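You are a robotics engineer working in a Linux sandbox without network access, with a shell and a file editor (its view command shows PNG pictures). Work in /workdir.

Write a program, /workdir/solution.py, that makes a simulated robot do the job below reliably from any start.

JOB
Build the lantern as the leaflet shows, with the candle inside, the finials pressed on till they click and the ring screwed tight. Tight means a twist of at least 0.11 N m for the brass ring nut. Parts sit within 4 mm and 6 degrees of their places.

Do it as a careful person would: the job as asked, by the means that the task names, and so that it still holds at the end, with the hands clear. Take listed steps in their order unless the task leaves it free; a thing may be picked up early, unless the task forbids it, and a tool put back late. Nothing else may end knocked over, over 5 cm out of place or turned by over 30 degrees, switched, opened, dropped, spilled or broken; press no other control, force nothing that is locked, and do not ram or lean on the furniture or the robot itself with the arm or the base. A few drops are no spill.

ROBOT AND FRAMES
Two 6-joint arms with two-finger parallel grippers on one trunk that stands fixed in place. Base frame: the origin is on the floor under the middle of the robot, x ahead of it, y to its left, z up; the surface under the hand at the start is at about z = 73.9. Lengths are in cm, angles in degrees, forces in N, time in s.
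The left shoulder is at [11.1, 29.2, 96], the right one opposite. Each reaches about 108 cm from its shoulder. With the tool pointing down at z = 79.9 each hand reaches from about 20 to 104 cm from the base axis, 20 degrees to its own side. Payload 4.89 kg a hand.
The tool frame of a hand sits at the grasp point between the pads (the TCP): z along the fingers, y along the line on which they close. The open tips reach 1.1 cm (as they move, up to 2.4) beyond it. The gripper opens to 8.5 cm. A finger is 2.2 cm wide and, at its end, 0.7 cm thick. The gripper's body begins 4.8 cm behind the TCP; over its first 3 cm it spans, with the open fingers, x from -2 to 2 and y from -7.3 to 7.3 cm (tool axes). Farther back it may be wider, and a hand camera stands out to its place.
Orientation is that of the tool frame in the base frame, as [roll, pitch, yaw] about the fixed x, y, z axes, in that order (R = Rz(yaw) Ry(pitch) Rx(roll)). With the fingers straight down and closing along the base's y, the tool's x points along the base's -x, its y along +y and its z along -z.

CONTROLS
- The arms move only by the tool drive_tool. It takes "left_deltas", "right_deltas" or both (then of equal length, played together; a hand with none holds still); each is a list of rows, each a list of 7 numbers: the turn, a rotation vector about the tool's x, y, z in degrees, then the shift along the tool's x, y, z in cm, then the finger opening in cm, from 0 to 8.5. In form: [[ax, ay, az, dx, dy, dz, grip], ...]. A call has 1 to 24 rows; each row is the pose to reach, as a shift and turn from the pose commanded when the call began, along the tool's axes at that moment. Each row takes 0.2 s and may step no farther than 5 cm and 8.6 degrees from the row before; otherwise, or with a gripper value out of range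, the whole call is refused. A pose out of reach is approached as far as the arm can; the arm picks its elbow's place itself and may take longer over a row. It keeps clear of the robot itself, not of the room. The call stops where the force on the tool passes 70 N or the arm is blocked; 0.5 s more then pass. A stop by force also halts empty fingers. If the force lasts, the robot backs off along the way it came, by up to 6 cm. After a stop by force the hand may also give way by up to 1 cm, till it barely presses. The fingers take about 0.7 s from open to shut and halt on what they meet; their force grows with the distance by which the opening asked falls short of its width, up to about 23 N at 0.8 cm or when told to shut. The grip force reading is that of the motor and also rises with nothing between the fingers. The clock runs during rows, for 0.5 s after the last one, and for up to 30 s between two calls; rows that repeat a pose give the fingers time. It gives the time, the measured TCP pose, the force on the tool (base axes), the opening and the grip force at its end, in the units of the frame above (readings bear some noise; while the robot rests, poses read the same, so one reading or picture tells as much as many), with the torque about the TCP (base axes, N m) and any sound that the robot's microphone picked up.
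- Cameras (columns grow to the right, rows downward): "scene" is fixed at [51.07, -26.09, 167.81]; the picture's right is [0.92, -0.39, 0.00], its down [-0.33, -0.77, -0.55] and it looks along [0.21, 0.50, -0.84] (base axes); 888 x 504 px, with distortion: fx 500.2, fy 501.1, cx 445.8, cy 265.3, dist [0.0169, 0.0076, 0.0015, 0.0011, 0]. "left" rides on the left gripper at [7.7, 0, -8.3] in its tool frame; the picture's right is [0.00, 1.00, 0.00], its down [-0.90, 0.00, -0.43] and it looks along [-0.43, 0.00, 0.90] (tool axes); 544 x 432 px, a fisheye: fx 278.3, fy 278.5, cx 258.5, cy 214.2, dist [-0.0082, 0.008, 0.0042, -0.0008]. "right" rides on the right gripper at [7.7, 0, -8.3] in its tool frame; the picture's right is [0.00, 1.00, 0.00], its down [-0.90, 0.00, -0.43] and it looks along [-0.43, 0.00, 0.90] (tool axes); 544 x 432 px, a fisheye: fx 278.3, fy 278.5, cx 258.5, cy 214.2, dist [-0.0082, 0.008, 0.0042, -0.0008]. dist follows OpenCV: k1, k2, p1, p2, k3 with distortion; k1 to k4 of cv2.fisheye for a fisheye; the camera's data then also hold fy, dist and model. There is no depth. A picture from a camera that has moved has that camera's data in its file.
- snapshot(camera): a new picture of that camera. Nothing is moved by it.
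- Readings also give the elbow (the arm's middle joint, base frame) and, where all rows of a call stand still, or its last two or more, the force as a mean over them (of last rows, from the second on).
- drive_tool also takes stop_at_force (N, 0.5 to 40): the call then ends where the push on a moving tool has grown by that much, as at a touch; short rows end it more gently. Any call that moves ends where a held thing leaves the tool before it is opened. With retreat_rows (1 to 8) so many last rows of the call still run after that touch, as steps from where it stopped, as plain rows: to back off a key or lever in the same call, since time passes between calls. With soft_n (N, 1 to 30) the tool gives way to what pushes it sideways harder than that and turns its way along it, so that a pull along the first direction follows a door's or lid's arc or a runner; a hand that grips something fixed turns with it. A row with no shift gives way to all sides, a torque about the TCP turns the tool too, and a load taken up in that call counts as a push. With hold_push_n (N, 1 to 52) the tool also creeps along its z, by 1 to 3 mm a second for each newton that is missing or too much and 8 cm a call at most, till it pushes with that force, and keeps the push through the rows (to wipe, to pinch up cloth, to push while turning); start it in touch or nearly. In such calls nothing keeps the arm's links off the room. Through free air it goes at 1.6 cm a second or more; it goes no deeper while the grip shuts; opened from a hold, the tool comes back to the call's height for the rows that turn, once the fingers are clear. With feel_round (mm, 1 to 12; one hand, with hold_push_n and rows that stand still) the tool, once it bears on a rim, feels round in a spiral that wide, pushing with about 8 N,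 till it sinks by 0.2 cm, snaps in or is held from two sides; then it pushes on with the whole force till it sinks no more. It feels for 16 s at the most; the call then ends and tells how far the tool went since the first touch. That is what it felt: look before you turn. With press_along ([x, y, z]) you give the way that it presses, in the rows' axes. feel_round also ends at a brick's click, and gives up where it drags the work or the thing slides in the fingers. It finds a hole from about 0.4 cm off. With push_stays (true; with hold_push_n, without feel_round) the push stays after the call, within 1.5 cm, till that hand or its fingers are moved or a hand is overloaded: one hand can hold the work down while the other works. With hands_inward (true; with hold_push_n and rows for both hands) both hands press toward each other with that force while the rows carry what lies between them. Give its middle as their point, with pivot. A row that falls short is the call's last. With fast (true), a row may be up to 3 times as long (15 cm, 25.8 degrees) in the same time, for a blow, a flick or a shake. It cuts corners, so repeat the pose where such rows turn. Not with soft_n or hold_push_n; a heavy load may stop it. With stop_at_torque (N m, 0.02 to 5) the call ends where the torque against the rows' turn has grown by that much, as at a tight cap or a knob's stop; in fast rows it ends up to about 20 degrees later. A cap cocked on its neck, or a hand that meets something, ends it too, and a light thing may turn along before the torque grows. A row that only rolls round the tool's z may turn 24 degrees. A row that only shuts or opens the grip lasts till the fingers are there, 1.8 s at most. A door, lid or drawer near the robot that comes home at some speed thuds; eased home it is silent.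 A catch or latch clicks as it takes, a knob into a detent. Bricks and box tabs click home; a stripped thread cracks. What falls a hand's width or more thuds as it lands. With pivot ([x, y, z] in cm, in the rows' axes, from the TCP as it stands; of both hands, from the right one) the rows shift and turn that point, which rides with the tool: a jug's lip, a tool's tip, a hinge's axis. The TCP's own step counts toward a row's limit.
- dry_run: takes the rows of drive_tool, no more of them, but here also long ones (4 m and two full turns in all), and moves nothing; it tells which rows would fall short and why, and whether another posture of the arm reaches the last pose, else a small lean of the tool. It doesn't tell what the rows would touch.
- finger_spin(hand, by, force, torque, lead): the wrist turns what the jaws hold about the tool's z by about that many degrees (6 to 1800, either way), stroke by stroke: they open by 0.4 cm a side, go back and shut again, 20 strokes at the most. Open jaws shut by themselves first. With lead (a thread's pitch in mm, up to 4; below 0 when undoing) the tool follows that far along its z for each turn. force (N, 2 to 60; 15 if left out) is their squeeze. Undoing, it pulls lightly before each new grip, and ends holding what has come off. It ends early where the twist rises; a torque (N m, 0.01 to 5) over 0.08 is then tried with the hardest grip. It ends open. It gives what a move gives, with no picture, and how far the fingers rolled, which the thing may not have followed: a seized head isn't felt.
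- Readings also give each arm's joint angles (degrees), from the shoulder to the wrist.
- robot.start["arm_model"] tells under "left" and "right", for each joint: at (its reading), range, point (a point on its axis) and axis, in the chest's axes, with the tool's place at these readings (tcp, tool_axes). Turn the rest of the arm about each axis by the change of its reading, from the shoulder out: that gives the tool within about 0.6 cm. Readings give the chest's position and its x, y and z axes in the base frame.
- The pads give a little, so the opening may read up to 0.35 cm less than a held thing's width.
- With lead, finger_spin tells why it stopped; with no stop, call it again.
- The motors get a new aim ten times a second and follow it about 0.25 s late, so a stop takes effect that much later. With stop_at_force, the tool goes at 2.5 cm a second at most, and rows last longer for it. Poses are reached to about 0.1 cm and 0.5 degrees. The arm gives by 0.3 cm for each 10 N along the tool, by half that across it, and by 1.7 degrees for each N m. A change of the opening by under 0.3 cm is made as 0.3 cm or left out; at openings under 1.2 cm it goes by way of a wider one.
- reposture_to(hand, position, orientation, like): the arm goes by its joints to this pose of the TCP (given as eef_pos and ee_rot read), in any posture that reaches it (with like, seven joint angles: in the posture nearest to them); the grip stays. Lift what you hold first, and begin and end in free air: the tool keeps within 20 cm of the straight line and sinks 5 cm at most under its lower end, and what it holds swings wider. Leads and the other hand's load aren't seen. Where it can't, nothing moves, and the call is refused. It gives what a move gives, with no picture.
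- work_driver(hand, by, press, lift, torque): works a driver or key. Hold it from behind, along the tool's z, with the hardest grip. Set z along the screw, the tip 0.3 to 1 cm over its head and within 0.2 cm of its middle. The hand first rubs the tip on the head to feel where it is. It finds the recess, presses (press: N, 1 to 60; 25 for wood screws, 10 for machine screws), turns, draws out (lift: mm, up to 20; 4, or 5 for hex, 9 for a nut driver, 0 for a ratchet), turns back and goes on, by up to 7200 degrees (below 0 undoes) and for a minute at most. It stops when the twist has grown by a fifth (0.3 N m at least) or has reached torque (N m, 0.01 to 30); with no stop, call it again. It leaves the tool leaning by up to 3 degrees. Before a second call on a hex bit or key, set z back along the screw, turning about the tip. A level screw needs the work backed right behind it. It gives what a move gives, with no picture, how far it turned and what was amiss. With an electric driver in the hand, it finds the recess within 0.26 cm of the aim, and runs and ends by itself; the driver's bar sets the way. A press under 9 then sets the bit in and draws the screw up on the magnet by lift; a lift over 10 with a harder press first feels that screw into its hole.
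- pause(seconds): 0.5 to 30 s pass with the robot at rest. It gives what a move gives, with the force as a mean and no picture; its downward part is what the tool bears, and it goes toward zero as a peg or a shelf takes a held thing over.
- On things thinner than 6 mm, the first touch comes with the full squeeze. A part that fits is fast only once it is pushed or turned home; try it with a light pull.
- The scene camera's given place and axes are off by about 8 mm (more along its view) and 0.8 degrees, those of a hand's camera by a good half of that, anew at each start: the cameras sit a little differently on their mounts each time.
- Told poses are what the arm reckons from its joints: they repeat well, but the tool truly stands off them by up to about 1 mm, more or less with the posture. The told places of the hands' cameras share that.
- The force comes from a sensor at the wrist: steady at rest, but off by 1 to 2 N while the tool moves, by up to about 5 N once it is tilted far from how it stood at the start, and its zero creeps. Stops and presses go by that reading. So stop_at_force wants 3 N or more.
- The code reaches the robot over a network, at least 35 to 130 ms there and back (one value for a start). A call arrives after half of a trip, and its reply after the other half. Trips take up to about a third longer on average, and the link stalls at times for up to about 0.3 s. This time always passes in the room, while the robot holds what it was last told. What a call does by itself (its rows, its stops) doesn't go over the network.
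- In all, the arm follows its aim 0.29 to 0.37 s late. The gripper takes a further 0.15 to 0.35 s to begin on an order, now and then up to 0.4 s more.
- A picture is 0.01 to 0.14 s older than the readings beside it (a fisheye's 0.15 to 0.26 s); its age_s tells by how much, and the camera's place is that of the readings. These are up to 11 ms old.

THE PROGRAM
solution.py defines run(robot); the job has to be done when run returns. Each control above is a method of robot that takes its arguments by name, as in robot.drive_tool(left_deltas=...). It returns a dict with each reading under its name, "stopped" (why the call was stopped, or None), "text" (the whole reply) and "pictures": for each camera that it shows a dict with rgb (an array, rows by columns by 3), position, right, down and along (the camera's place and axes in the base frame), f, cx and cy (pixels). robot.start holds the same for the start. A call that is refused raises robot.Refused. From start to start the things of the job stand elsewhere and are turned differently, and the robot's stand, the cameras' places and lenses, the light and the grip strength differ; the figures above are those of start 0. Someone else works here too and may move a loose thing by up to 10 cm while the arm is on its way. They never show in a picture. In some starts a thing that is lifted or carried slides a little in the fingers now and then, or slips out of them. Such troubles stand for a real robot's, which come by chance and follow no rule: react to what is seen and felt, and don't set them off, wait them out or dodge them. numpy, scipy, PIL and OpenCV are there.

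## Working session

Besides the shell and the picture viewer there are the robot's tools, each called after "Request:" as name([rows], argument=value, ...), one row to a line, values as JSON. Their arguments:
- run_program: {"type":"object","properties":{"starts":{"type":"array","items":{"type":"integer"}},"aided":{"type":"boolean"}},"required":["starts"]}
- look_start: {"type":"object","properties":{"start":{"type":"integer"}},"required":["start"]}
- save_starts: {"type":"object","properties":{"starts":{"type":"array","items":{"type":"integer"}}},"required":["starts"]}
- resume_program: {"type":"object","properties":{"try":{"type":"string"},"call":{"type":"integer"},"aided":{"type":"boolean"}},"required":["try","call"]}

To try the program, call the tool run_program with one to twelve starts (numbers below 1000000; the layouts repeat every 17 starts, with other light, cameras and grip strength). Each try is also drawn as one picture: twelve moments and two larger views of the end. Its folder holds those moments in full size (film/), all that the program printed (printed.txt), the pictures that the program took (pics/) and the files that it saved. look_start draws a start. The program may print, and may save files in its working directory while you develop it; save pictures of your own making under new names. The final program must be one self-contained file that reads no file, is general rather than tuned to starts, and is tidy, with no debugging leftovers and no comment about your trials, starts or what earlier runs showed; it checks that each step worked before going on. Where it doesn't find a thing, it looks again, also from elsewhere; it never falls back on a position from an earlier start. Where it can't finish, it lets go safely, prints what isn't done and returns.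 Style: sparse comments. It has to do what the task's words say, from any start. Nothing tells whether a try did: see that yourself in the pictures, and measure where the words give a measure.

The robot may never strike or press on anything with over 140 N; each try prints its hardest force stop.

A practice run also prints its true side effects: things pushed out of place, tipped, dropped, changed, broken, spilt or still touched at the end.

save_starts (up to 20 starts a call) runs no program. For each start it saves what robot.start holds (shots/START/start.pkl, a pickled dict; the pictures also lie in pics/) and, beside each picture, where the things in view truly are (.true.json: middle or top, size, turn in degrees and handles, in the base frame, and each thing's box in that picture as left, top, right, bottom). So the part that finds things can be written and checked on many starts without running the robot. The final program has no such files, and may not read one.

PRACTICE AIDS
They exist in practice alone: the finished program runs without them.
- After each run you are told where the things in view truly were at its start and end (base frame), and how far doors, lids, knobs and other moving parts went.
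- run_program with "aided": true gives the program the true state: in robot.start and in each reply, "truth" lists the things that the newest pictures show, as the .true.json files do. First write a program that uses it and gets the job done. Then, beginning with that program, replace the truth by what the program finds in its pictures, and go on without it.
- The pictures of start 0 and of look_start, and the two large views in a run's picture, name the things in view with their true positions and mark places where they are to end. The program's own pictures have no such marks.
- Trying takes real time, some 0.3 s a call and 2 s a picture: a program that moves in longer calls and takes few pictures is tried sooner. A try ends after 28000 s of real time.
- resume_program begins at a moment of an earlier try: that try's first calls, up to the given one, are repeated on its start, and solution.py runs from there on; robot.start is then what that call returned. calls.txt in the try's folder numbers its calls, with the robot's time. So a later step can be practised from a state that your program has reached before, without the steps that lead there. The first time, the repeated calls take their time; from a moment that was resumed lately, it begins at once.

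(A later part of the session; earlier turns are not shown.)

```bash
cd /workdir && cat src/*.py > solution.py && cp solution.py final_candidate_1.py && sed -n 1,540p solution.py
```

```text
"""Builds the keyhole lantern. Lengths are in cm, angles in degrees, poses are 4x4 matrices."""
import collections
import contextlib
import functools
import itertools

import cv2
import numpy as np
from scipy import ndimage
from scipy.sparse.csgraph import dijkstra
from scipy.spatial import ConvexHull
from scipy.spatial.transform import Rotation

HANDS = ("left", "right")
OTHER = {"left": "right", "right": "left"}
UP = np.array([0.0, 0.0, 1.0])
DOWN = np.diag([-1.0, 1.0, -1.0, 1.0])


class Failed(Exception):
    """A step did not work."""


# ---------------------------------------------------------------- geometry

def norm(v):
    return np.linalg.norm(v, axis=-1)


def unit(v):
    v = np.asarray(v, float)
    return v / np.maximum(norm(v), 1e-9)[..., None]


def shift(x=0.0, y=0.0, z=0.0):
    T = np.eye(4)
    T[:3, 3] = x, y, z
    return T


def turn(x=0.0, y=0.0, z=0.0):
    T = np.eye(4)
    T[:3, :3] = cv2.Rodrigues(np.radians([x, y, z]))[0]
    return T


def turns(axis, degrees):
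    """A stack of turns about x, y or z."""
    a, i, j = np.radians(degrees), (axis + 1) % 3, (axis + 2) % 3
    T = np.tile(np.eye(4), np.shape(a) + (1, 1))
    T[..., i, i], T[..., i, j], T[..., j, i], T[..., j, j] = np.cos(a), -np.sin(a), np.sin(a), np.cos(a)
    return T


def turn_of(T):
    return Rotation.from_matrix(T[:3, :3]).as_rotvec(degrees=True)


def inv(T):
    out = np.eye(4)
    out[:3, :3] = T[:3, :3].T
    out[:3, 3] = -T[:3, 3] @ T[:3, :3]
    return out


def apply(T, points):
    return np.asarray(points, float) @ T[:3, :3].T + T[:3, 3]


def placed(T, position):
    out = T.copy()
    out[:3, 3] = position
    return out


def bearing(v):
    return np.degrees(np.arctan2(v[1], v[0]))


def angle(a, b):
    return np.degrees(np.arccos(np.clip((unit(a) * unit(b)).sum(-1), -1, 1)))


def wrap(a, period=360.0):
    return (a + period / 2) % period - period / 2


def gap(A, B):
    """Distance and angle between two poses."""
    cosine = ((A[..., :3, :3] * B[..., :3, :3]).sum((-1, -2)) - 1) / 2
    return norm(A[..., :3, 3] - B[..., :3, 3]), np.degrees(np.arccos(np.clip(cosine, -1, 1)))


def between(A, B, step, swing):
    """Poses on the straight way from A (left out) to B."""
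    move, spin = B[:3, 3] - A[:3, 3], turn_of(inv(A) @ B)
    n = int(np.ceil(max(norm(move) / step, norm(spin) / swing, 1)))
    return [placed(A @ turn(*spin * k / n), A[:3, 3] + move * k / n) for k in range(1, n + 1)]


def block(x, y, z):
    """Corners of a box; each side is a (low, high) pair or a half width."""
    return np.array(list(itertools.product(*[s if np.ndim(s) else (-s, s) for s in (x, y, z)])), float)


def lathe(*profile, sides=32):
    a = np.arange(sides) * 2 * np.pi / sides
    return np.vstack([np.c_[r * np.cos(a), r * np.sin(a), np.full(sides, z)] for r, z in profile])


def slab(outline, half):
    """A plate in the x-z plane from the right half of its outline."""
    return np.array([(s * x, y, z) for x, z in outline for s in (-1, 1) for y in (-half, half)], float)


class Boxes:
    """Boxes, each with a rounded padding; poses may be stacked in front."""

    def __init__(self, poses, halves, pads):
        self.poses, self.halves, self.pads = poses, halves, pads

    @staticmethod
    def around(clouds, pad=0.0):
        low, high = np.array([c.min(0) for c in clouds]), np.array([c.max(0) for c in clouds])
        return Boxes(np.array([shift(*c) for c in (low + high) / 2]), (high - low) / 2, np.zeros(len(low)) + pad)

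    def at(self, T, pad=0.0):
        return Boxes(T[..., None, :, :] @ self.poses, self.halves, self.pads + pad)

    def __add__(self, other):
        return Boxes(np.concatenate([self.poses, other.poses], axis=-3),
                     np.vstack([self.halves, other.halves]), np.r_[self.pads, other.pads])

    def clearance(self, fixed, far=3.0):
        """For each entry of the stack, the room left to the fixed boxes."""
        axes, out = fixed.poses[:, :3, :3], np.full(len(self.poses), far, float)
        local = self.poses[..., :3, 3] @ np.hstack(axes) - np.einsum("mi,mij->mj", fixed.poses[:, :3, 3], axes).ravel()
        outside = np.maximum(abs(local.reshape(*local.shape[:2], len(axes), 3)) - fixed.halves, 0)
        bound = (norm(self.halves) + self.pads)[:, None] + fixed.pads + far
        n, i, j = np.nonzero(np.einsum("...i,...i", outside, outside) < bound ** 2)
        room = separation(self.poses[n, i], self.halves[i], fixed.poses[j], fixed.halves[j])
        np.minimum.at(out, n, room - self.pads[i] - fixed.pads[j])
        return out


def separation(A, a, B, b):
    """A close lower bound on the distances between pairs of boxes."""
    axes = A[:, :3, :3].transpose(0, 2, 1) @ B[:, :3, :3]
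    centre = near = np.einsum("ni,nij->nj", A[:, :3, 3] - B[:, :3, 3], B[:, :3, :3])
    for _ in range(3):
        inside = np.clip(np.einsum("nij,nj->ni", axes, np.clip(near, -b, b) - centre), -a, a)
        near = centre + np.einsum("ni,nij->nj", inside, axes)
    ways = [axes, axes * 0 + np.eye(3), (near - np.clip(near, -b, b))[:, None]] + [np.cross(axes, e) for e in np.eye(3)]
    ways = unit(np.concatenate(ways, axis=1) + 1e-7)
    spans = (abs(ways) * b[..., None, :]).sum(-1) + (abs(ways @ axes.transpose(0, 2, 1)) * a[..., None, :]).sum(-1)
    return (abs(np.einsum("nki,ni->nk", ways, centre)) - spans).max(1)


class Convex:
    def __init__(self, corners):
        self.hull = ConvexHull(corners)
        self.corners = self.hull.points[self.hull.vertices]
        first = np.unique(self.hull.equations.round(4) + 0.0, axis=0, return_index=True)[1]
        self.normals, self.offsets = self.hull.equations[first, :3], self.hull.equations[first, 3]
        self.low, self.high = self.corners.min(0), self.corners.max(0)
        self.centre, self.radius = (self.low + self.high) / 2, norm(self.high - self.low) / 2

    def distance(self, points):
        return (points @ self.normals.T + self.offsets).max(-1)

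    def crossing(self, eye, rays):
        """The stretch (0 to 1) of each ray that lies inside."""
        rate = rays @ self.normals.T + 1e-12
        t = -(self.normals @ eye + self.offsets) / rate
        return np.where(rate < 0, t, 0).max(1, initial=0), np.where(rate > 0, t, 1).min(1, initial=1)

    def contour(self, eye):
        """Points along its contour as seen from the eye, in their order."""
        normal, rays = self.normals[(self.normals @ eye + self.offsets).argmax()], self.corners - eye
        flat = np.delete(rays / np.minimum(rays @ normal, -1e-3)[:, None], abs(normal).argmax(), axis=1)
        rim = self.corners[cv2.convexHull(np.ascontiguousarray(flat, np.float32), returnPoints=False)[:, 0]]
        return np.linspace(rim, np.roll(rim, -1, 0), 1 + int(self.radius), endpoint=False, axis=1).reshape(-1, 3)

    def edges(self):
        hull = self.hull
        for i, (face, others) in enumerate(zip(hull.simplices, hull.neighbors)):
            for k, j in enumerate(others):
                m, n = hull.equations[i, :3], hull.equations[j, :3]
                if i < j and m @ n < 0.99999:
                    yield hull.points[face[k - 1]], hull.points[face[k - 2]], m, n


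class Shape:
    """Convex solids less convex cuts."""

    def __init__(self, solids, cuts=()):
        self.solids, self.cuts = [Convex(c) for c in solids], [Convex(c) for c in cuts]
        self.corners = np.vstack([s.corners for s in self.solids])
        low, high = self.corners.min(0), self.corners.max(0)
        self.centre, self.radius = (low + high) / 2, norm(high - low) / 2
        self.boxes = Boxes.around([s.corners for s in self.solids] if len(solids) < 12 else [self.corners])

    def distance(self, points):
        d = np.min([s.distance(points) for s in self.solids], axis=0)
        return np.max([d] + [-c.distance(points) for c in self.cuts], axis=0)

    def entry(self, eye, points):
        """The share of the way from the eye to each point at which it meets the shape; 1 if it doesn't."""
        rays = points - eye
        length, share = norm(rays), np.ones(len(points))

        def passing(body):
            along = np.clip(rays @ (body.centre - eye) / length ** 2, 0, 1)
            return norm(eye + rays * along[:, None] - body.centre) < body.radius

        for solid in self.solids if passing(self).any() else ():
            if len(near := np.flatnonzero(passing(solid))):
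                enter, leave = solid.crossing(eye, rays[near])
                inside = leave - enter
                for cut in self.cuts:
                    a, b = cut.crossing(eye, rays[near])
                    inside -= np.maximum(np.minimum(b, leave) - np.maximum(a, enter), 0)
                share[near] = np.minimum(share[near], np.where(inside * length[near] > 0.04, enter, 1))
        return share

    def inner(self):
        points = np.random.default_rng(0).uniform(self.corners.min(0), self.corners.max(0), (3000, 3))
        return points[self.distance(points) < 0][:200]

    def edge_samples(self):
        rows = []
        for piece in self.solids + self.cuts:
            for a, b, m, n in piece.edges():
                length = norm(b - a)
                count = int(np.ceil(length / np.clip(length / 12, 0.15, 0.4)))
                rows += [(a + (b - a) * (k + 0.5) / count, (b - a) / count, m, n) for k in range(count)]
        points, steps, m, n = map(np.array, zip(*rows))
        a = (np.arange(36)[:, None, None] + 0.37) * np.pi / 18
        around = points + 0.02 * (np.cos(a) * m + np.sin(a) * np.cross(unit(steps), m))
        filled = np.mean([self.distance(ring) < 0 for ring in around], axis=0)
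        sharp = (m * n).sum(1) < 0.885
        keep = (filled > 0.1) & (filled < 0.9) & np.where(sharp, abs(filled - 0.5) > 0.07, filled < 0.55)
        return points[keep], steps[keep], m[keep], n[keep], sharp[keep]

    def outline(self, eye):
        """Points and steps along the creases and contours that show from the eye, the solid to their right."""
        points, steps, m, n, sharp = self.edge_samples
        rays = points - eye
        use = np.flatnonzero(sharp | ((rays * m).sum(1) * (rays * n).sum(1) < 0))
        use = use[self.entry(eye, points[use]) == 1]
        sense = np.where((np.cross(steps[use], rays[use]) * (m + n)[use]).sum(1) > 0, 1, -1)
        return points[use], steps[use] * sense[:, None]


# ---------------------------------------------------------------- the robot's build

MIRROR = {"left": np.diag([1.0, -1.0, 1.0, 1.0]), "right": np.eye(4)}
SHOULDER = np.array([6.0, -42.0, 96.0])
UPPER_ARM, FOREARM, WRIST, WRIST_OFFSET, HAND_LENGTH = 42.5, 39.2, 10.0, 13.4, 24.2
JOINT_LOW = np.array([-100, -50, 14, -55, 17, -171])
JOINT_HIGH = np.array([54, 108, 124, 255, 163, 171])
WIDE_OPEN = 8.5
LINKS = (Boxes.around([block(0, (13.8, 13.8), (8, UPPER_ARM))], 6.5),
         Boxes.around([block(0, (-0.5, 15.5), 0), block(0, (0.7, 0.7), (0, FOREARM))], (7.0, 5.5)),
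         Boxes.around([block(1.3, (-3, 6), 1.3), block(1.3, (12.1, 14.7), 3.3)], 4.0))
HAND_BODY = (Boxes.around([block(1.3, 1.3, (-28, -11)), block((-5.6, -3), 1.7, (-12.2, -8.3)),
                           block((3, 7.5), 0.6, (-12.6, -9.8))], (3.7, 0.5, 0.5))
             + Boxes.around([block(1.35, 1.35, 1.35)], 0.6).at(shift(8.07, 0, -10.03) @ turn(y=-25.5)))


def joints_for(hand, poses, leeway=0.0):
    """Joint angles for a stack of tool poses; nan where they pass the working ranges by more than the leeway."""
    T = MIRROR[hand] @ poses @ MIRROR[hand]
    wrist = T[..., :3, 3] - HAND_LENGTH * T[..., :3, 2] - SHOULDER
    with np.errstate(invalid="ignore"):
        out = np.sqrt(norm(wrist[..., :2]) ** 2 - WRIST_OFFSET ** 2)
        pan = np.arctan2(wrist[..., 1], wrist[..., 0]) - np.arctan2(WRIST_OFFSET, out)
        M = turns(2, -np.degrees(pan)) @ T @ DOWN
        pitch, sway = np.arctan2(M[..., 0, 2], M[..., 2, 2]), np.arcsin(M[..., 1, 2])
        out, high = out - WRIST * np.cos(pitch), wrist[..., 2] + WRIST * np.sin(pitch)
        elbow = np.arccos((out ** 2 + high ** 2 - UPPER_ARM ** 2 - FOREARM ** 2) / (2 * UPPER_ARM * FOREARM))
    lift = np.arctan2(out, high) - np.arctan2(FOREARM * np.sin(elbow), UPPER_ARM + FOREARM * np.cos(elbow))
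    q = np.degrees(np.stack([pan, lift, elbow, lift + elbow - pitch, np.pi / 2 + sway,
                             -np.arctan2(M[..., 1, 0], M[..., 1, 1])], axis=-1))
    return np.where(((q >= JOINT_LOW - leeway) & (q <= JOINT_HIGH + leeway)).all(-1, keepdims=True), q, np.nan)


def link_frames(hand, q):
    """Upper arm, forearm, wrist (as of a right arm, mirrored for the left) and tool."""
    upper = shift(*SHOULDER) @ turns(2, q[..., 0]) @ turns(1, q[..., 1])
    fore = upper @ shift(z=UPPER_ARM) @ turns(1, q[..., 2])
    wrist = fore @ shift(z=FOREARM) @ turns(1, 90 - q[..., 3])
    tool = (wrist @ (shift(0, WRIST_OFFSET, WRIST) @ turn(y=-90)) @ turns(0, 90 - q[..., 4]) @ turns(2, -q[..., 5])
            @ (DOWN @ shift(z=HAND_LENGTH) @ MIRROR[hand]))
    return [MIRROR[hand] @ frame for frame in (upper, fore, wrist, tool)]


def tool_at(hand, q):
    return link_frames(hand, q)[3]


def fingertip(opening):
    """How far the fingers reach beyond the TCP."""
    return np.interp(opening, (2.5, 3.8, 5.0, 7.0, 8.5), (2.4, 2.3, 2.13, 1.68, 1.1))


@functools.cache
def fingers(width, opening):
    """The room that the fingers take between two openings."""
    solids = [block(2.0, 3.8, (-9.3, -4.8))]
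    for half, thick, back, front in ((1.1, 0.7, 0.6, 0.0), (1.1, 1.3, 3.9, 0.6), (1.4, 3.1, 5.3, 3.8)):
        swept = np.vstack([block(half, (w / 2, w / 2 + thick), (fingertip(w) - back, fingertip(w) - front))
                           for w in (width, opening)])
        solids += [swept, swept * [1, -1, 1]]
    links = [block(2.0, (w / 2 + 0.2, w / 2 + 3.3), (-5.0, fingertip(w) - 4.3)) for w in (width, opening)]
    knuckle = np.vstack([block(2.0, (1.0, 6.7 + opening / 10), (-9.3, -5.0))] + links)
    return Shape(solids + [knuckle, knuckle * [1, -1, 1]])


def arm_boxes(hand, q):
    """The arm down to the hand's body, and the room between that body and its own forearm."""
    upper, fore, wrist, body = (boxes.at(frame) for boxes, frame in zip(LINKS + (HAND_BODY,), link_frames(hand, q)))
    room = np.min([separation(body.poses[:, k], body.halves[k], fore.poses[:, 1], fore.halves[1]) - body.pads[k]
                   for k in (0, 3)], axis=0)
    return upper + fore + wrist + body, room - fore.pads[1]


def whole_arm(hand, q, carried, pad):
    boxes = arm_boxes(hand, q[None])[0] + carried.at(tool_at(hand, q[None]))
    return Boxes(boxes.poses[0], boxes.halves, boxes.pads + pad)


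class Dropped(Failed):
    """The held part left the fingers."""


class Arms:
    def __init__(self, robot):
        self.robot, self.reply = robot, robot.start
        self.grip = {hand: min(self.width(hand), WIDE_OPEN) for hand in HANDS}
        self.heard = ""

    def read(self, hand, name):
        return np.array(self.reply[f"{hand}_{name}"], float)

    def width(self, hand):
        return float(self.read(hand, "grip_width"))

    def joints(self, hand):
        return np.delete(self.read(hand, "joint angles"), 2)

    def tool(self, hand):
        roll, pitch, yaw = self.read(hand, "ee_rot")
        return shift(*self.read(hand, "eef_pos")) @ turn(z=yaw) @ turn(y=pitch) @ turn(x=roll)

    def call(self, control, **arguments):
        try:
            self.reply = getattr(self.robot, control)(**arguments)
        except self.robot.Refused as refusal:
            raise Failed(f"a move was refused: {refusal}") from None
        self.heard += str(self.reply.get("heard", ""))

    def drive(self, hand, poses, rest=0, **options):
        """Takes the tool through the poses; tells why it stopped early, if it did."""
        poses = list(poses) + [poses[-1]] * rest
        size = int(np.ceil(len(poses) / np.ceil(len(poses) / 23)))
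        for first in range(0, len(poses), size):
            here, part = self.tool(hand), poses[first:first + size]
            steps = [inv(here) @ T for T in between(here, part[0], 4.9, 8.5) + part[1:]]
            rows = [[*turn_of(T).tolist(), *T[:3, 3].tolist(), float(self.grip[hand])] for T in steps]
            self.call("drive_tool", **{f"{hand}_deltas": rows}, **options)
            stopped = self.reply["stopped"] or ""
            if "left the tool" in stopped:
                raise Dropped("a part slipped out of the fingers")
            if "blocked" in stopped or "limit" in stopped:
                raise Failed(f"the {hand} arm did not get there: {stopped}")
            if stopped:
                return stopped
            distance, swing = gap(self.tool(hand), part[-1])
            if any("out of reach" in key for key in self.reply) and (distance > 1 or swing > 4):
                raise Failed(f"the {hand} arm fell short")
        return None

    def line(self, hand, goal, step=2.0, **options):
        return self.drive(hand, between(self.tool(hand), goal, step, 8.0), **options)

    def follow(self, hand, route, rest=0):
        """Goes by the joints from corner to corner of a route, easing at each."""
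        poses = []
        for a, b in zip(route, route[1:]):
            share = np.linspace(0, 1, 61)
            tools = tool_at(hand, a + share[:, None] * (b - a))
            length, swing = gap(tools[1:], tools[:-1])
            effort = np.r_[0, np.cumsum(np.maximum(length / 4.7, swing / 8.2))]
            if effort[-1] > 0.02:
                steps = np.cumsum([0.5] + [1] * int(effort[-1]) + [0.4, 0.1])
                share = np.interp(steps / steps[-1] * effort[-1], effort, share)
                poses += list(tool_at(hand, a + share[:, None] * (b - a)))
        if poses:
            self.drive(hand, poses, rest)

    def jaws(self, hand, opening):
        self.grip[hand] = opening
        self.drive(hand, [self.tool(hand)], rest=1)
        return self.width(hand)


# ---------------------------------------------------------------- the kit

QUARTERS = turns(2, np.arange(4) * 90.0)
HALVES = QUARTERS[::2]
ALL_ROUND = turns(2, np.arange(24) * 15.0)
AS_IS = QUARTERS[:1]


def four(corners):
    return [apply(T, corners) for T in QUARTERS]


def hoop(radius, wire, height, pieces=20):
    section = apply(shift(x=radius), lathe((wire, 0), sides=14))
    cuts = [apply(shift(z=height) @ turn(y=360 * k / pieces), section) for k in range(pieces + 1)]
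    return [np.vstack(pair) for pair in zip(cuts, cuts[1:])]


class Kind:
    """A sort of thing: its shape, the turns that leave it the same, how else it can lie and its seats on the base.

    It enters a seat from the height fit, and the hand brings it down to the height proud."""

    def __init__(self, name, colour, solids, cuts=(), twins=AS_IS, lying=(), seats=(), fit=0.0, proud=0.0):
        self.name, self.colour, self.shape = name, colour, Shape(solids, cuts)
        self.twins, self.seats, self.fit, self.proud = twins, list(seats), fit, proud
        self.rests = [shift(z=-apply(T, self.shape.corners)[:, 2].min()) @ T for T in (np.eye(4), *lying)]


BASE = Kind("base", "dark", [block(7.2, 7.2, (0, 1)), block(6.2, 6.2, (1, 2.4))],
            four(block(0.68, 0.68, (1, 2.4)) + [4.4, 4.4, 0]) + [lathe((2.04, 1), (2.04, 2.4))]
            + [apply(T @ shift(z=0.5) @ turn(z=90) @ turn(x=90), slab([(5, 7.2), (4.2, 6.5)], 0.5)) for T in HALVES],
            twins=QUARTERS)
CANDLE = Kind("candle", "white", [lathe((1.7, 0), (1.9, 0.2), (1.9, 3.8)),
                                  lathe((0.25, 3.8), (0.38, 4.4), (0.05, 5.6), sides=16)],
              twins=ALL_ROUND, lying=[turn(x=90)], seats=[shift(z=1.0)], fit=1.4)
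POST = Kind("post", "dark", [np.vstack([block(0.45, 0.45, (0, 0.2)), block(0.6, 0.6, (0.2, 1.3))]),
                             block(1.1, 1.1, (1.3, 12.5)), lathe((0.4, 12.5), (0.4, 14.25), (0.28, 14.4), sides=20)],
            [block((0.6, 1.1), 0.4, (1.3, 12.5)), block(0.4, (0.6, 1.1), (1.3, 12.5))],
            lying=turn(x=90) @ QUARTERS, seats=QUARTERS @ shift(-4.4, -4.4, 1.1), fit=1.3)
PANEL = Kind("panel", "pale", [slab([(3.5, 0), (3.7, 0.2), (3.7, 11)], 0.3)],
             [slab([(2.59, 11), (1.3, 9.8)], 0.3), slab([(1.45, 4.2), (1.75, 3.8), (1.3, 3.1), (0, 2.4)], 0.3),
              slab([(0, 7.9), (0.9, 7.5), (1.55, 6.8), (1.75, 5.8), (1.45, 4.2)], 0.3)],
             twins=HALVES, lying=[turn(x=90)], seats=QUARTERS @ shift(0, 4.4, 2.4), fit=11.2)
FRAME = Kind("top frame", "dark", [block(6, 6, (0, 1))],
             [block(2.93, 2.93, (0, 1))] + four(lathe((0.51, 0), (0.51, 1), sides=24) + [4.4, 4.4, 0]),
             twins=QUARTERS, seats=[shift(z=13.6)], fit=1.9)
FINIAL = Kind("finial", "pale", [lathe((0.99, 0), (1.05, 0.12), (1.05, 1.2), (0.61, 2.0), (0.1, 2.68))],
              [lathe((0.48, 0), (0.4, 1.0), sides=20)],
              twins=ALL_ROUND, lying=[turn(x=113.5), turn(x=90)],
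              seats=QUARTERS @ shift(4.4, 4.4, 14.6), fit=0.9, proud=0.4)
ROOF = Kind("roof", "pale", [block(2.8, 2.8, (0, 0.7)),
                             np.vstack([block(3.4, 3.4, (0.7, 1.2)), block(1.2, 1.2, (1.2, 3.6))]),
                             block(1.2, 1.2, (3.6, 5.1)), lathe((0.3, 5.1), (0.3, 6.1), sides=16)],
            twins=QUARTERS, lying=[turn(x=119.4)], seats=[shift(z=13.9)], fit=0.7)
RING = Kind("ring nut", "brass", [lathe((1.2, 0), (0.5, 1.8))] + hoop(1.4, 0.28, 2.9),
            twins=HALVES, lying=[turn(x=100.8)], seats=[shift(z=19.0)], fit=0.88, proud=0.75)
POST_RACK = Kind("post rack", "oak", [block(2.5, 11, (0, 1.8))], twins=HALVES,
                 seats=[shift(0, y, 0.5) for y in (-8.4, -2.8, 2.8, 8.4)])
PANEL_RACK = Kind("panel rack", "oak", [block(3, 9, (0, 2.6))], twins=HALVES,
                  seats=[shift(0, y, 0.6) for y in (-6.9, -2.3, 2.3, 6.9)])
LEAFLET = Kind("leaflet", "white", [np.vstack([block((0, 21), 21, 0), block((14.4, 14.6), 21, (26, 26))])])
LEAFLET.shape.boxes = Boxes.around([block((0, 20), 21, (0, 30))], 0.7).at(turn(y=29))
# Logarithms of red over green and of green over blue, against the table's colour.
HUES = {"dark": (0.9, 0.65), "pale": (0.57, 1.0), "brass": (0.64, 1.35), "white": (0.34, 0.5)}
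# Turns end for end that leave a part looking much the same.
REVERSED = {POST: shift(z=13.8) @ turn(z=90) @ turn(x=180), PANEL: shift(z=11) @ DOWN, FRAME: shift(z=1) @ DOWN,
            CANDLE: shift(z=3.8) @ DOWN}
ROUND = (CANDLE, FINIAL, RING)
RACKS = {POST_RACK: POST, PANEL_RACK: PANEL}
LARGE = (LEAFLET, BASE, *RACKS, FRAME)
STEPS = (CANDLE, POST, PANEL, FRAME, FINIAL, ROOF, RING)


class Thing:
    def __init__(self, kind, pose):
        self.kind, self.pose = kind, pose

    @property
    def centre(self):
        return apply(self.pose, self.kind.shape.centre)

    @property
    def boxes(self):
        return self.kind.shape.boxes.at(self.pose)

    @property
    def ridges(self):
        return apply(self.pose, self.kind.shape.edge_samples[0])

    @property
    def upset(self):
        """Whether it rests otherwise than such things do when laid out."""
        return abs(self.pose[2, 2] - self.kind.rests[self.kind in (FINIAL, RING)][2, 2]) > 0.2

    @property
    def tilted(self):
        return self.kind not in ROUND and self.pose[2, 2] < 0.99

    def level(self, table):
        """Lays it on the table if it nearly rests there, and tells whether it does."""
        ways = [rest @ twin for rest in self.kind.rests for twin in self.kind.twins]
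        rest = max(ways, key=lambda T: T[2, :3] @ self.pose[2, :3])
        foot, corners = self.pose @ inv(rest), self.kind.shape.corners
        pose = shift(*foot[:2, 3], table.height) @ turn(z=bearing(foot[:3, 0])) @ rest
        if rests := norm(apply(pose, corners) - apply(self.pose, corners)).max() < 0.4:
            self.pose = pose
        return rests

    def backed(self, tools, distance):
        """Tool poses drawn back from it: straight up, or along the fingers if it is tilted."""
        return tools @ shift(z=-distance) if self.tilted else shift(z=distance) @ tools

    def distance(self, points):
        return self.kind.shape.distance(apply(inv(self.pose), points))

    def entry(self, eye, points):
        back = inv(self.pose)
        return self.kind.shape.entry(apply(back, eye), apply(back, points))

    def hides(self, eye, points):
        return self.entry(eye, points) < 1


# ---------------------------------------------------------------- seeing

TABLE_HEIGHT = 74.0  # a first guess; the survey measures it


class Mount:
    """How a camera truly sits against its told place, and the table's tint in it."""
```

```bash
cd /workdir && sed -n 540,1075p solution.py
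```

```text
    """How a camera truly sits against its told place, and the table's tint in it."""

    def __init__(self):
        self.pose, self.tint = np.eye(4), None


class View:
    def __init__(self, picture, mount, tool=None, opening=WIDE_OPEN):
        self.picture, self.mount, self.tool, self.opening = picture, mount, tool, opening
        u, _, vt = np.linalg.svd(np.c_[picture["right"], picture["down"], picture["along"]])
        self.told = shift(*picture["position"])
        self.told[:3, :3] = u @ vt
        light = cv2.GaussianBlur((picture["rgb"] / np.float32(255)) ** 2.2, (0, 0), 0.6)
        red, blue = light[..., 0], light[..., 2]
        bluish = (blue > 1.13 * red) & (blue > 0.05)
        if mount.tint is None and bluish.mean() > 0.03:
            mount.tint = np.median(light[bluish] / blue[bluish, None], axis=0)
        self.balanced = light / (np.float32([0.6, 0.75, 1]) if mount.tint is None else mount.tint)
        bare = (abs(np.log((self.balanced[..., 0] + 0.003) / (blue + 0.002))) < 0.4) & (blue > 0.005)
        self.bare = ndimage.binary_dilation(ndimage.binary_opening(bare)).astype(np.uint8)

    @property
    def pose(self):
        return self.told @ self.mount.pose

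    @property
    def eye(self):
        return self.pose[:3, 3]

    def project(self, points):
        picture, local = self.picture, apply(inv(self.pose), points)
        k, flat, depth = picture.get("dist", np.zeros(5)), local[..., :2], local[..., 2:]
        if picture.get("model") == "fisheye":
            t = np.arctan2(norm(flat)[..., None], depth)
            s = np.minimum(t * t, 3.0)
            flat = unit(flat) * t * (1 + s * (k[0] + s * (k[1] + s * (k[2] + s * k[3]))))
        else:
            flat = flat / np.maximum(depth, 0.1)
            s = np.minimum(norm(flat)[..., None] ** 2, 3.0)
            skew = np.array([k[3], k[2]])
            flat = flat * (1 + s * (k[0] + s * (k[1] + s * k[4])) + 2 * (flat @ skew)[..., None]) + s * skew
        return flat * [picture["f"], picture.get("fy", picture["f"])] + [picture["cx"], picture["cy"]]

    def open_area(self):
        """Pixels that show neither the picture's rim nor the robot."""
        area = np.zeros(self.bare.shape, np.uint8)
        area[5:-5, 5:-5] = 1
        if self.tool is not None:
            rows, columns = np.indices(area.shape)
            area[np.hypot(columns - self.picture["cx"], rows - self.picture["cy"]) > 1.1 * self.picture["f"]] = 0
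            for solid in fingers(*[round(self.opening, 1)] * 2).solids:
                self.mark(area, apply(self.tool, solid.corners), 0)
        return area

    def mark(self, area, corners, value):
        hull = cv2.convexHull(self.project((corners[:, None] + corners) / 2).reshape(-1, 2).astype(np.int32))
        cv2.fillConvexPoly(area, hull, value)
        cv2.polylines(area, [hull], True, value, 8)

    def shows(self, pixels):
        return sample(self.open_area, pixels, cv2.INTER_NEAREST) > 0

    def on_table(self, pixels):
        return sample(self.bare, pixels, cv2.INTER_NEAREST) > 0

    def coloured(self, colour):
        """Pixels that may show a thing of this colour."""
        light = cv2.GaussianBlur(self.balanced, (0, 0), 1) + 0.002
        red, yellow = np.log(light[..., 0] / light[..., 1]), np.log(light[..., 1] / light[..., 2])
        if colour == "dark":
            return np.uint8(red > np.maximum(yellow + 0.04, 0.4))
        return np.uint8((yellow > np.maximum(red, 0.62 * HUES[colour][1])) | (self.picture["rgb"][..., 0] > 245))

    def foremost(self, things):
        """For each pixel of a hand's camera, the number of the thing that it should show, and how far off that is."""
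        picture, (high, wide) = self.picture, self.bare.shape
        lens = np.array([[picture["f"], 0, picture["cx"]], [0, picture["fy"], picture["cy"]], [0, 0, 1]])
        pixels = np.dstack(np.meshgrid(np.arange(0.5, wide, 2), np.arange(0.5, high, 2)))
        flat = cv2.fisheye.undistortPoints(pixels.reshape(-1, 1, 2), lens, np.array(picture["dist"], float))[:, 0]
        ends = apply(self.pose, 150 * unit(np.c_[flat, np.ones(len(flat))]))
        depths = 150 * np.float32([thing.entry(self.eye, ends).reshape(pixels.shape[:2]) for thing in things])
        numbers = np.where(depths.min(0) < 150, depths.argmin(0), -1)
        return [image.repeat(2, 0).repeat(2, 1) for image in (numbers, depths.min(0))]

    def silhouette(self, things):
        mask = np.zeros_like(self.bare)
        for thing in things:
            if not thing.hides(self.eye, apply(self.pose, [-200 * UP]))[0]:
                mask |= paint(mask.shape, thing, self.project, self.eye)
        return mask


def paint(size, thing, project, eye=None):
    """The silhouette of a thing as seen from the eye, or from far above."""
    shape, eye = thing.kind.shape, apply(inv(thing.pose), thing.centre + 1000 * UP if eye is None else eye)
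    mask, through = np.zeros(size, np.uint8), shape.cuts if thing.kind in (FRAME, PANEL) else []
    for piece in shape.solids + through:
        rim = project(apply(thing.pose, piece.contour(eye)))
        cv2.fillPoly(mask, [(rim * 16).astype(np.int32)], int(piece not in through), shift=4)
    return mask


def sample(image, pixels, how=cv2.INTER_LINEAR):
    flat = pixels.reshape(-1, 2).astype(np.float32)
    rows = np.pad(flat, ((0, 256 - len(flat) % 256), (0, 0))).reshape(-1, 256, 2)
    values = cv2.remap(image, rows, None, how, borderMode=cv2.BORDER_REPLICATE).reshape(-1, *image.shape[2:])
    return values[:len(flat)].reshape(pixels.shape[:-1] + image.shape[2:])


class Table:
    """The blue top. Its x runs away from the robot, and walls stand at its far side and its left end.

    The doubt is how much nearer they may be than they seem."""

    def __init__(self, views, height):
        cells = np.dstack([*np.mgrid[10:170:0.5, -150:150:0.5], np.full((320, 600), height)])
        votes = 0
        for view in views:
            pixels = view.project(cells)
            plain = (angle(view.eye - cells, UP) < 68) & (sample(view.balanced, pixels)[..., 0] > 0.015)
            votes = votes + view.shows(pixels) * plain * np.where(view.on_table(pixels), 3, -1)
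        labels, count = ndimage.label(ndimage.binary_closing(ndimage.binary_opening(votes > 0, iterations=3),
                                                             iterations=5))
        if not count:
            raise Failed("the table is not in sight")
        top = ndimage.binary_fill_holes(labels == 1 + np.bincount(labels.ravel())[1:].argmax())
        rim = cells[top & ~ndimage.binary_erosion(top)]

        def straightness(yaw):
            x, y, _ = apply(turn(z=-yaw), rim).T
            return sum((np.bincount((v - v.min()).astype(int)) ** 2).sum() for v in (x, y))

        way = turn(z=max(np.arange(-45, 45, 0.25), key=straightness))
        way = max(way @ QUARTERS, key=lambda T: np.ptp(rim @ T[:3, 1]) + rim.mean(0) @ T[:3, 0])
        low, high = np.percentile(apply(inv(way), rim), (3, 97), axis=0)
        self.pose, self.half, self.doubt = way @ shift(*(low + high) / 2), (high - low)[:2] / 2, 0.0

    @property
    def height(self):
        return self.pose[2, 3]

    def walls(self, pad=0.0):
        x, y = self.half
        clouds = [block((x, x + 50), 200, 150), block(200, (y, y + 50), 150)]
        return Boxes.around(clouds, pad + self.doubt).at(self.pose)

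    def boxes(self, pad=0.0):
        return Boxes.around([block(*self.half + 2, (-70, 0))], pad).at(self.pose) + self.walls(max(pad, 0))

    def grid(self, step):
        x, y = self.half
        return np.array([self.pose @ shift(a, b) for a in np.arange(-x, x, step) for b in np.arange(-y, y, step)])

    def inset(self, points):
        """How far points lie inside the table's edges."""
        return (self.half - abs(apply(inv(self.pose), points)[..., :2])).min(-1)

    def hazard(self, points):
        """Roughly how likely a thing that falls from these points is to end on the floor."""
        return np.exp(-np.maximum(self.inset(points), 0) / (0.4 * abs(points[..., 2] - self.height) + 1))


class Edges:
    """The edges of a thing that should show in a view, and where the picture has them."""

    def __init__(self, view, thing, others=(), silhouette=None):
        self.view, self.thing, self.silhouette = view, thing, silhouette
        points, steps = thing.kind.shape.outline(apply(inv(thing.pose), view.eye))
        world = apply(thing.pose, points)
        use = np.flatnonzero(view.shows(view.project(world)))
        for other in others:
            if other is not thing:
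                use = use[~other.hides(view.eye, world[use])]
        self.points, self.steps = points[use], steps[use]

    def search(self, reach):
        view, pose = self.view, self.thing.pose
        self.world = apply(pose, self.points)
        self.pixels = view.project(self.world)
        along = (view.project(apply(pose, self.points + self.steps / 100)) - self.pixels) * 100
        self.across, self.length = unit(along)[:, ::-1] * [1, -1], np.minimum(norm(along) / 3, 1)
        offsets = np.arange(-reach - 1, reach + 1.1, 0.5)
        probes = self.pixels[:, None] + self.across[:, None] * offsets[:, None]
        profile = np.maximum(sample(view.balanced, probes, cv2.INTER_CUBIC), 0)
        change = profile[:, 2:] - profile[:, :-2]
        slope = norm(change * [0.6, 0.8, 1]) * 116 / (profile.mean((1, 2))[:, None] + 0.003) ** 0.545
        if self.silhouette is not None:
            outer = sample(self.silhouette, self.pixels + 3 * self.across, cv2.INTER_NEAREST) == 0
            bare = ndimage.gaussian_filter1d(view.on_table(probes) * 100.0, 2)
            slope = (bare[:, 2:] - bare[:, :-2]) * outer[:, None]
        elif self.thing.kind in ROUND:
            # Shading and shadows mislead on round things; their hue against the table does not.
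            glare = np.maximum(profile @ [0.25, 0, -0.25], 0).max(1)[:, None, None]
            hue = ndimage.gaussian_filter1d(np.log(profile + glare + 0.003) @ [-0.5, -0.5, 1], 1)
            backed = view.on_table(self.pixels + self.across * (reach + 2))
            slope[backed] = 190 * (hue[:, 2:] - hue[:, :-2])[backed] - 6
        middle = slope[:, 1:-1]
        peaks = (middle >= slope[:, 2:]) & (middle > slope[:, :-2]) & (middle > 6)
        merit = np.sqrt(peaks * abs(middle)) * np.exp(-(offsets[2:-2] / reach) ** 2)
        best = merit.argmax(1)
        before, peak, after = (slope[np.arange(len(best)), best + k] for k in range(3))
        bend = np.minimum(before - 2 * peak + after, -1e-6)
        self.miss = offsets[best + 2] + np.clip(0.25 * (before - after) / bend, -1, 1)
        self.weight = self.length * peaks.any(1) * np.minimum(peak / 25, 1) ** 2
        return self

    def keep(self, chosen):
        self.points, self.steps = self.points[chosen], self.steps[chosen]

    def keep_moving(self, ways):
        """Keeps the edges that tell of a shift along one of these ways."""
        self.keep(abs(self.search(2).rates(np.eye(4))[:, :3] @ ways.T).max(1) > 2)

    def rates(self, frame):
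        """Pixels across the edges for each cm and degree that the thing moves in a frame."""
        probes = self.view.project(self.world[:, None] + np.eye(3) / 1000) - self.pixels[:, None]
        slope = (probes * self.across[:, None]).sum(-1) * 1000
        return np.c_[slope @ frame[:3, :3], np.radians(np.cross(self.world - frame[:3, 3], slope)) @ frame[:3, :3]]


class Play:
    """Things, or a camera's mount, that may shift and turn together in a frame, by about these cm and degrees."""

    def __init__(self, movers, spread, frame=None):
        self.movers, self.spread, self.total = movers, np.array(spread) + 1e-4, np.zeros(6)
        self.frame = shift(*movers[0].centre) if frame is None else frame

    def rates(self, edges):
        if edges.view.mount in self.movers:
            return -edges.rates(edges.view.pose)
        return edges.rates(self.frame) if edges.thing in self.movers else np.zeros((len(edges.points), 6))

    def move(self, step):
        self.total += step
        for mover in self.movers:
            mover.pose = self.frame @ shift(*step[:3]) @ turn(*step[3:]) @ inv(self.frame) @ mover.pose


def sliding(*things):
    return Play(things, [1, 1, 0, 0, 0, 0 if things[0].kind.twins is ALL_ROUND and things[0].pose[2, 2] > 0.99 else 20])


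def fit(views, things, plays, others=(), reaches=(5, 3, 2, 2), rough=False):
    """Moves what has play till the things' edges lie on those in the pictures; gives how well each thing's do.

    A rough fit goes by the outlines against the table alone."""
    prior = np.hstack([play.spread for play in plays]) ** -2.0
    for count, reach in enumerate(reaches):
        if count % 2 == 0:
            masks = [view.silhouette({*things, *others}) if rough else None for view in views]
            found = [Edges(view, thing, others, mask) for view, mask in zip(views, masks) for thing in things]
        found = [edges.search(reach) for edges in found if len(edges.points) > 5]
        if not found:
            break
        rates = np.vstack([np.hstack([play.rates(edges) for play in plays]) for edges in found])
        miss, weight = np.hstack([e.miss for e in found]), np.hstack([e.weight for e in found])
        total, step = np.hstack([play.total for play in plays]), np.zeros(len(prior))
        for scale in reach * np.array([0.6, 0.45, 0.35, 0.3, 0.25, 0.25]):
            trusted = rates.T * (weight / (1 + ((miss - rates @ step) / scale) ** 2) ** 2)
            step = np.linalg.solve(trusted @ rates + np.diag(prior), trusted @ miss - prior * total)
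        for play, part in zip(plays, step.reshape(-1, 6)):
            play.move(part)
    return [support([edges for edges in found if edges.thing is thing]) for thing in things]


def support(found):
    """The share of the expected edges that is there."""
    found = [edges.search(2) for edges in found if len(edges.points) > 5]
    there = sum(edges.length @ ((edges.weight > 0) & (abs(edges.miss) < 1.2)) for edges in found)
    return there / (sum(edges.length.sum() for edges in found) + 1)


class Spot:
    """The best views of a place, to try guesses at what stands there."""

    def __init__(self, views, place, others):
        def worth(view):
            hidden = any(other.hides(view.eye, place[None])[0] for other in others)
            return norm(view.eye - place) + angle(view.eye - place, UP) / 2 + 100 * hidden

        self.views = sorted((view for view in views if view.shows(view.project(place + block(1.5, 1.5, 0))).any()),
                            key=worth)[:6]
        self.others, self.free = list(others), [view.open_area & ~view.silhouette(others) for view in self.views]

    def shows_gone(self, thing):
        """Whether the table shows where the thing should be."""
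        drawn = [cv2.erode(view.silhouette([thing]), None) & view.open_area for view in self.views]
        bare = sum((mask & view.bare).sum() for mask, view in zip(drawn, self.views))
        return bare > 0.15 * sum(map(np.sum, drawn)) + 10

    def rate(self, thing, play, reaches=(6, 4, 3, 2, 2)):
        """Fits a guess and tells how well its edges and its silhouette suit."""
        edges, = fit(self.views, [thing], [play], self.others, reaches)
        return 0 if self.shows_gone(thing) else 0.7 * edges + 0.3 * self.judge(thing)

    def settle(self, thing):
        """Slides a guess to where it suits best, starting as it is and from a rough fit."""
        guesses = thing, Thing(thing.kind, thing.pose)
        fit(self.views, [thing], [sliding(thing)], self.others, (10, 8, 5, 4), rough=True)
        merits = [self.rate(guess, sliding(guess), (5, 4, 3, 2)) - 0.03 * k for k, guess in enumerate(guesses)]
        thing.pose = guesses[np.argmax(merits)].pose
        return max(merits)

    def identify(self, chart, window, kinds):
        """The likeliest thing that rests in a window of the chart, and how well it suits."""
        found = [(0, None)]
        for kind in kinds:
            for rest in range(len(kind.rests)):
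                if guesses := chart.guesses(kind, rest, window)[:6]:
                    thing = max(guesses, key=self.judge)
                    fit(self.views, [thing], [sliding(thing)], self.others, (5, 3), rough=True)
                    found.append((self.judge(thing) - 0.05 * thing.upset, thing))
        return max(found, key=lambda pair: pair[0])

    def judge(self, thing):
        """How well its silhouette covers what is not table there, less for a wrong hue."""
        both, either, hues = 0.6, 1, [[HUES[thing.kind.colour]]]
        for view, free in zip(self.views, self.free):
            drawn, rim = view.silhouette([thing]), 2 * int(view.picture["f"] / norm(view.eye - thing.centre)) + 1
            seen = cv2.dilate(drawn, np.ones((rim, rim), np.uint8)) & free & ~view.bare
            both += cv2.countNonZero(seen & drawn)
            either += cv2.countNonZero(seen | drawn & free) + 1
            colours = view.balanced[cv2.erode(seen & drawn, np.ones((2, 2), np.uint8)) > 0] + 0.002
            hues.append(np.log(colours[:, :2] / colours[:, 1:]))
        hue = np.median(np.vstack(hues), axis=0)
        return both / either - 0.4 * max(norm(hue - HUES[thing.kind.colour]) - 0.2, 0) + self.bore_sign(thing)

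    def bore_sign(self, thing):
        """How much darker than its rim a finial's bore is, where it should show."""
        probes, total, weights = apply(thing.pose, lathe((0.15, 0), (0.75, 0), sides=8)), 0, 0.5
        for view in self.views if thing.kind is FINIAL else ():
            pixels = view.project(probes)
            bore, rim = np.median(np.log(sample(view.balanced, pixels)[:, 0] + 0.003).reshape(2, -1), axis=1)
            facing = np.clip((angle(view.eye - thing.centre, thing.pose[:3, 2]) - 110) / 20, 0, 1)
            weight = view.shows(pixels).all() * facing
            total, weights = total + weight * np.clip(rim - bore - 0.4, -0.4, 0.6), weights + weight
        return total / weights


class Chart:
    """The table from above: where no view sees the blue top."""
    CELL = 0.25

    def __init__(self, views, table, known=()):
        self.table, (x, y) = table, table.half
        cells = np.dstack(np.mgrid[-x:x:self.CELL, -y:y:self.CELL])
        self.points = apply(table.pose, np.pad(cells, ((0, 0), (0, 0), (0, 1))))
        seen = covered = np.zeros(cells.shape[:2])
        for view in views:
            pixels = view.project(self.points + 0.7 * UP)
            free = view.open_area & ~cv2.dilate(view.silhouette(known), np.ones((7, 7), np.uint8))
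            steep = np.clip((60 - angle(view.eye - self.points, UP)) / 15, 0, 1)
            weight = sample(free, pixels, cv2.INTER_NEAREST) * steep
            seen, covered = seen + weight, covered + weight * ~view.on_table(pixels)
        self.covered = ((covered / (seen + 0.02)) ** 3 * (table.inset(self.points) > 0.6)).astype(np.float32)
        self.unseen = seen < 0.5
        for thing in known:
            self.explain(thing)

    @staticmethod
    @functools.cache
    def stencils(kind, rest):
        shape, pose = kind.shape, kind.rests[rest]
        half = int((shape.radius + 1.5) / Chart.CELL)
        cells = np.dstack([*np.mgrid[-half:half + 1, -half:half + 1] * Chart.CELL, np.zeros((2 * half + 1,) * 2)])
        yaws = np.arange(0, 360 if rest else 360 / len(kind.twins), 3.0 if shape.radius > 6 else 15.0)
        out = []
        for T in turns(2, yaws) @ shift(*-apply(pose, shape.centre)[:2]) @ pose:
            mask = paint(cells.shape[:2], Thing(kind, T), lambda points: points[:, 1::-1] / Chart.CELL + half)
            band = abs(ndimage.distance_transform_edt(1 - mask) - 2.5) < 2
            if kind is LEAFLET:
                mask, band = (part * (apply(inv(T), cells)[..., 0] < 6) for part in (mask, band))
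            if kind is not LEAFLET or T[0, 0] > 0.7:
                out.append((T, (mask / mask.sum() - band / band.sum()).astype(np.float32)))
        return out

    def guesses(self, kind, rest=0, window=np.s_[:, :]):
        """For each turn the place where such a thing fits best, the best of them first."""
        found = []
        for T, stencil in self.stencils(kind, rest):
            merit = cv2.filter2D(self.covered[window], -1, stencil, borderType=cv2.BORDER_CONSTANT)
            at = np.unravel_index(merit.argmax(), merit.shape)
            found.append((merit[at], Thing(kind, placed(self.table.pose, self.points[window][at]) @ T)))
        return [thing for merit, thing in sorted(found, key=lambda pair: -pair[0]) if merit > 0.3]

    def explain(self, thing):
        if thing.kind is LEAFLET:
            x, y, _ = np.moveaxis(apply(inv(thing.pose), self.points), -1, 0)
            under = (x > -0.7) & (abs(y) < 21.7 + 0.05 * x)
        else:
            T = shift(*self.table.half) @ inv(self.table.pose)
            mask = paint(self.covered.shape, thing, lambda points: apply(T, points)[:, 1::-1] / self.CELL)
            under = ndimage.binary_dilation(mask, iterations=2)
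        self.covered[under] = self.unseen[under] = 0

    def patches(self):
        """Windows round what is still unexplained, with their middles, the largest first."""
        labels, count = ndimage.label(ndimage.gaussian_filter(self.covered, 2) > 0.3)
        sizes = ndimage.sum(self.covered, labels, range(1, count + 1)) * self.CELL ** 2
        windows = [tuple(slice(max(s.start - 10, 0), s.stop + 10) for s in box) for box in ndimage.find_objects(labels)]
        return [(windows[k], self.points[labels == k + 1].mean(0)) for k in np.argsort(-sizes) if sizes[k] > 1.2]

    def blind_spots(self):
        labels = ndimage.label(ndimage.binary_opening(self.unseen, iterations=3))[0]
        return [self.points[labels == k + 1].mean(0) for k in np.argsort(-np.bincount(labels.ravel())[1:])]


class Traces:
    """What the views show of a missing thing, however it may lie."""
    CELL = 0.3

    def __init__(self, views, table, known, kind):
        self.views, self.table, self.known, self.kind = views, table, known, kind
        self.signs, self.depths = [], []
        dark = kind.colour == "dark"
        alike = np.uint8([(thing.kind.colour == "dark") == dark or thing.kind is LEAFLET for thing in known])
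        corners = block(*table.half - 1, 0)[[0, 2, 6, 4, 0]]
        rim = np.vstack([np.linspace(a, b, 40) for a, b in itertools.pairwise(corners)])
        for view in views:
            beyond = cv2.fillPoly(np.ones_like(view.bare), [view.project(apply(table.pose, rim)).astype(np.int32)], 0)
            front, depth = view.foremost(known)
            expected = cv2.dilate(np.where(front < 0, beyond, alike[front]), np.ones((5, 5)))
            sign = np.where(view.coloured(kind.colour), 1.0 - expected, -1.0 - view.bare) * view.open_area
            self.signs.append(cv2.GaussianBlur(sign.astype(np.float32), (0, 0), 1))
            self.depths.append(depth)

    def readings(self, points):
        """For each view, how much it speaks for the thing being at these points, and whether it shows them."""
        for view, sign, depth in zip(self.views, self.signs, self.depths):
            pixels = view.project(points)
            in_front = norm(points - view.eye) < sample(depth, pixels, cv2.INTER_NEAREST)
            yield sample(sign, pixels), view.shows(pixels) & in_front

    def at(self, points):
        return sum((sign * seen for sign, seen in self.readings(points)), 0 * points[..., 0])

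    def places(self):
        points = self.table.grid(1.0)[:, None, :3, 3] + np.arange(0.6, 18)[:, None] * UP
        weight = self.at(points)
        for _ in range(2):
            if weight.max() > 1.5:
                strong = points[weight > 0.7 * weight.max()][:2000]
                close = norm(strong[:, None] - strong) < self.kind.shape.radius
                place = strong[close[close.sum(1).argmax()]].mean(0)
                yield place
                weight[norm(points - place) < self.kind.shape.radius + 2] = 0

    def guesses(self, place):
        """Unlike poses about a place that cover the most traces, found by climbing from many random ones."""
        shape, chance = self.kind.shape, np.random.default_rng(0)
        ticks = np.arange(-1.5 * shape.radius - 2, 1.5 * shape.radius + 2, self.CELL)
        cells = place + np.stack(np.meshgrid(ticks, ticks, ticks, indexing="ij"), axis=-1)
        field, above = np.full(cells.shape[:3], -6.0), cells[..., 2] > self.table.height - 0.1
        field[above] = self.at(cells[above])
        for other in self.known:
            test = (field > -2) & (norm(cells - other.centre) < other.kind.shape.radius)
            field[test] -= 6 * (other.distance(cells[test]) < -0.1)
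        body = np.vstack([shape.inner[:80], chance.permutation(shape.edge_samples[0])[:40]]) - shape.centre
        count = 1500
        axes = Rotation.random(count, chance).as_matrix()
        middle = place + chance.normal(0, shape.radius / 4, (count, 3))
        for size in shape.radius / 5 * 0.62 ** np.arange(6):
            smooth, merit = ndimage.gaussian_filter(field, size / self.CELL / 3), np.full(count, -np.inf)
            for _ in range(40):
                turned = Rotation.from_rotvec(chance.normal(0, size / shape.radius, (count, 3))).as_matrix() @ axes
                moved = middle + chance.normal(0, size / 2, (count, 3))
                points = body @ turned.transpose(0, 2, 1) + moved[:, None]
                index = ((points - cells[0, 0, 0]) / self.CELL).round().astype(int)
                value = smooth.take(np.ravel_multi_index(index.T, smooth.shape, mode="clip")).mean(0)
                better = value > merit
                axes[better], middle[better], merit[better] = turned[better], moved[better], value[better]
            count = count * 2 // 3
            axes, middle = (values[np.argsort(-merit)[:count]] for values in (axes, middle))
        poses = np.tile(np.eye(4), (count, 1, 1))
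        poses[:, :3, :3], poses[:, :3, 3] = axes, middle - axes @ shape.centre
        while len(poses):
            yield Thing(self.kind, poses[0])
            distance, swing = gap(poses[:, None], poses[0] @ self.kind.twins)
            poses = poses[((distance > 1) | (swing > 20)).all(1)]

    def rate(self, thing, spot):
        """Fits a guess and tells how well its edges and colour suit, less where it floats or sinks into something."""
        edges, = fit(spot.views, [thing], [Play([thing], [1, 1, 1, 15, 15, 15])], spot.others, (6, 4, 3, 2, 2))
        gaps = [min(other.distance(thing.ridges).min(), thing.distance(other.ridges).min()) for other in spot.others]
        room = min(gaps + [thing.ridges[:, 2].min() - self.table.height])
        inside = apply(thing.pose, self.kind.shape.inner)
        signs = np.hstack([sign[seen] for sign, seen in self.readings(inside)] + [-1] * 10)
        return 0.8 * edges + np.minimum(signs, 0.2).mean() - max(abs(room) - 0.1, 0) / 3

    def best(self, place):
        """The likeliest pose about a place, bettered by jolting it, and how well it suits."""
        spot = Spot(self.views, place, [other for other in self.known if other.distance(place) < 20])
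        found = [(self.rate(thing, spot), thing) for thing in itertools.islice(self.guesses(place), 10)]
        chance, middle = np.random.default_rng(0), shift(*self.kind.shape.centre)
        for count in range(45):
            found.sort(key=lambda pair: -pair[0])
            if found[0][0] < count / 100 - 0.1:
                break
            jolt = shift(*chance.normal(0, 0.5, 3)) @ turn(*chance.normal(0, 30 / self.kind.shape.radius, 3))
            spin = turn(z=chance.normal(0, 15) * (self.kind is POST))
            pose = found[count % 3][1].pose @ middle @ jolt @ spin @ inv(middle)
            thing = Thing(self.kind, pose @ REVERSED[self.kind] if count % 4 == 0 and self.kind in REVERSED else pose)
            found.append((self.rate(thing, spot), thing))
        return max(found, key=lambda pair: pair[0])


def ends_sign(views, part, others):
    """How well the views show a candle's flame, or a post's pin and foot, where they should be."""
    if part.kind is CANDLE:
        flame = apply(part.pose, np.outer([4.2, 4.5, 4.8], UP))
        colours = [sample(view.balanced, view.project(flame)) + 0.002 for view in views]
        return sum(np.maximum(np.log(colour[:, 1] / colour[:, 2]) - 1, 0).sum() for colour in colours)
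    found = [Edges(view, part, others) for view in views]
    for edges in found:
        edges.keep(abs(Thing(POST, REVERSED[POST]).distance(edges.points)) > 0.1)
    return support(found)


def groove_votes(views, post, others):
    """For each quarter turn of a post, how many views show its faces grooved or plain as they would be."""
    probes = np.array([(1.1, y, z) for z in np.arange(3, 11.6, 0.5) for y in (-0.72, -0.2, 0.2, 0.72)])
    faces = np.zeros(4)
    for view, (k, face) in itertools.product(views, enumerate(post.pose @ QUARTERS)):
        points = apply(face, probes)
        pixels = view.project(points)
        seen = np.all([view.shows(pixels)] + [~thing.hides(view.eye, points) for thing in others], axis=0)
        light = np.log(sample(view.balanced, pixels)[:, 0] + 0.003).reshape(-1, 4)[seen.reshape(-1, 4).all(1)]
        if len(light) > 2 and angle(view.eye - post.centre, face[:3, 0]) < 82 and norm(pixels[-1] - pixels[-4]) > 8:
            contrast = abs(np.median(light[:, 1:3] - light[:, ::3].mean(1)[:, None], axis=0)).max()
            faces[k] += np.clip((contrast - 0.38) / 0.2, -1, 1)
    return faces + np.roll(faces, -1)


# ---------------------------------------------------------------- planning
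```

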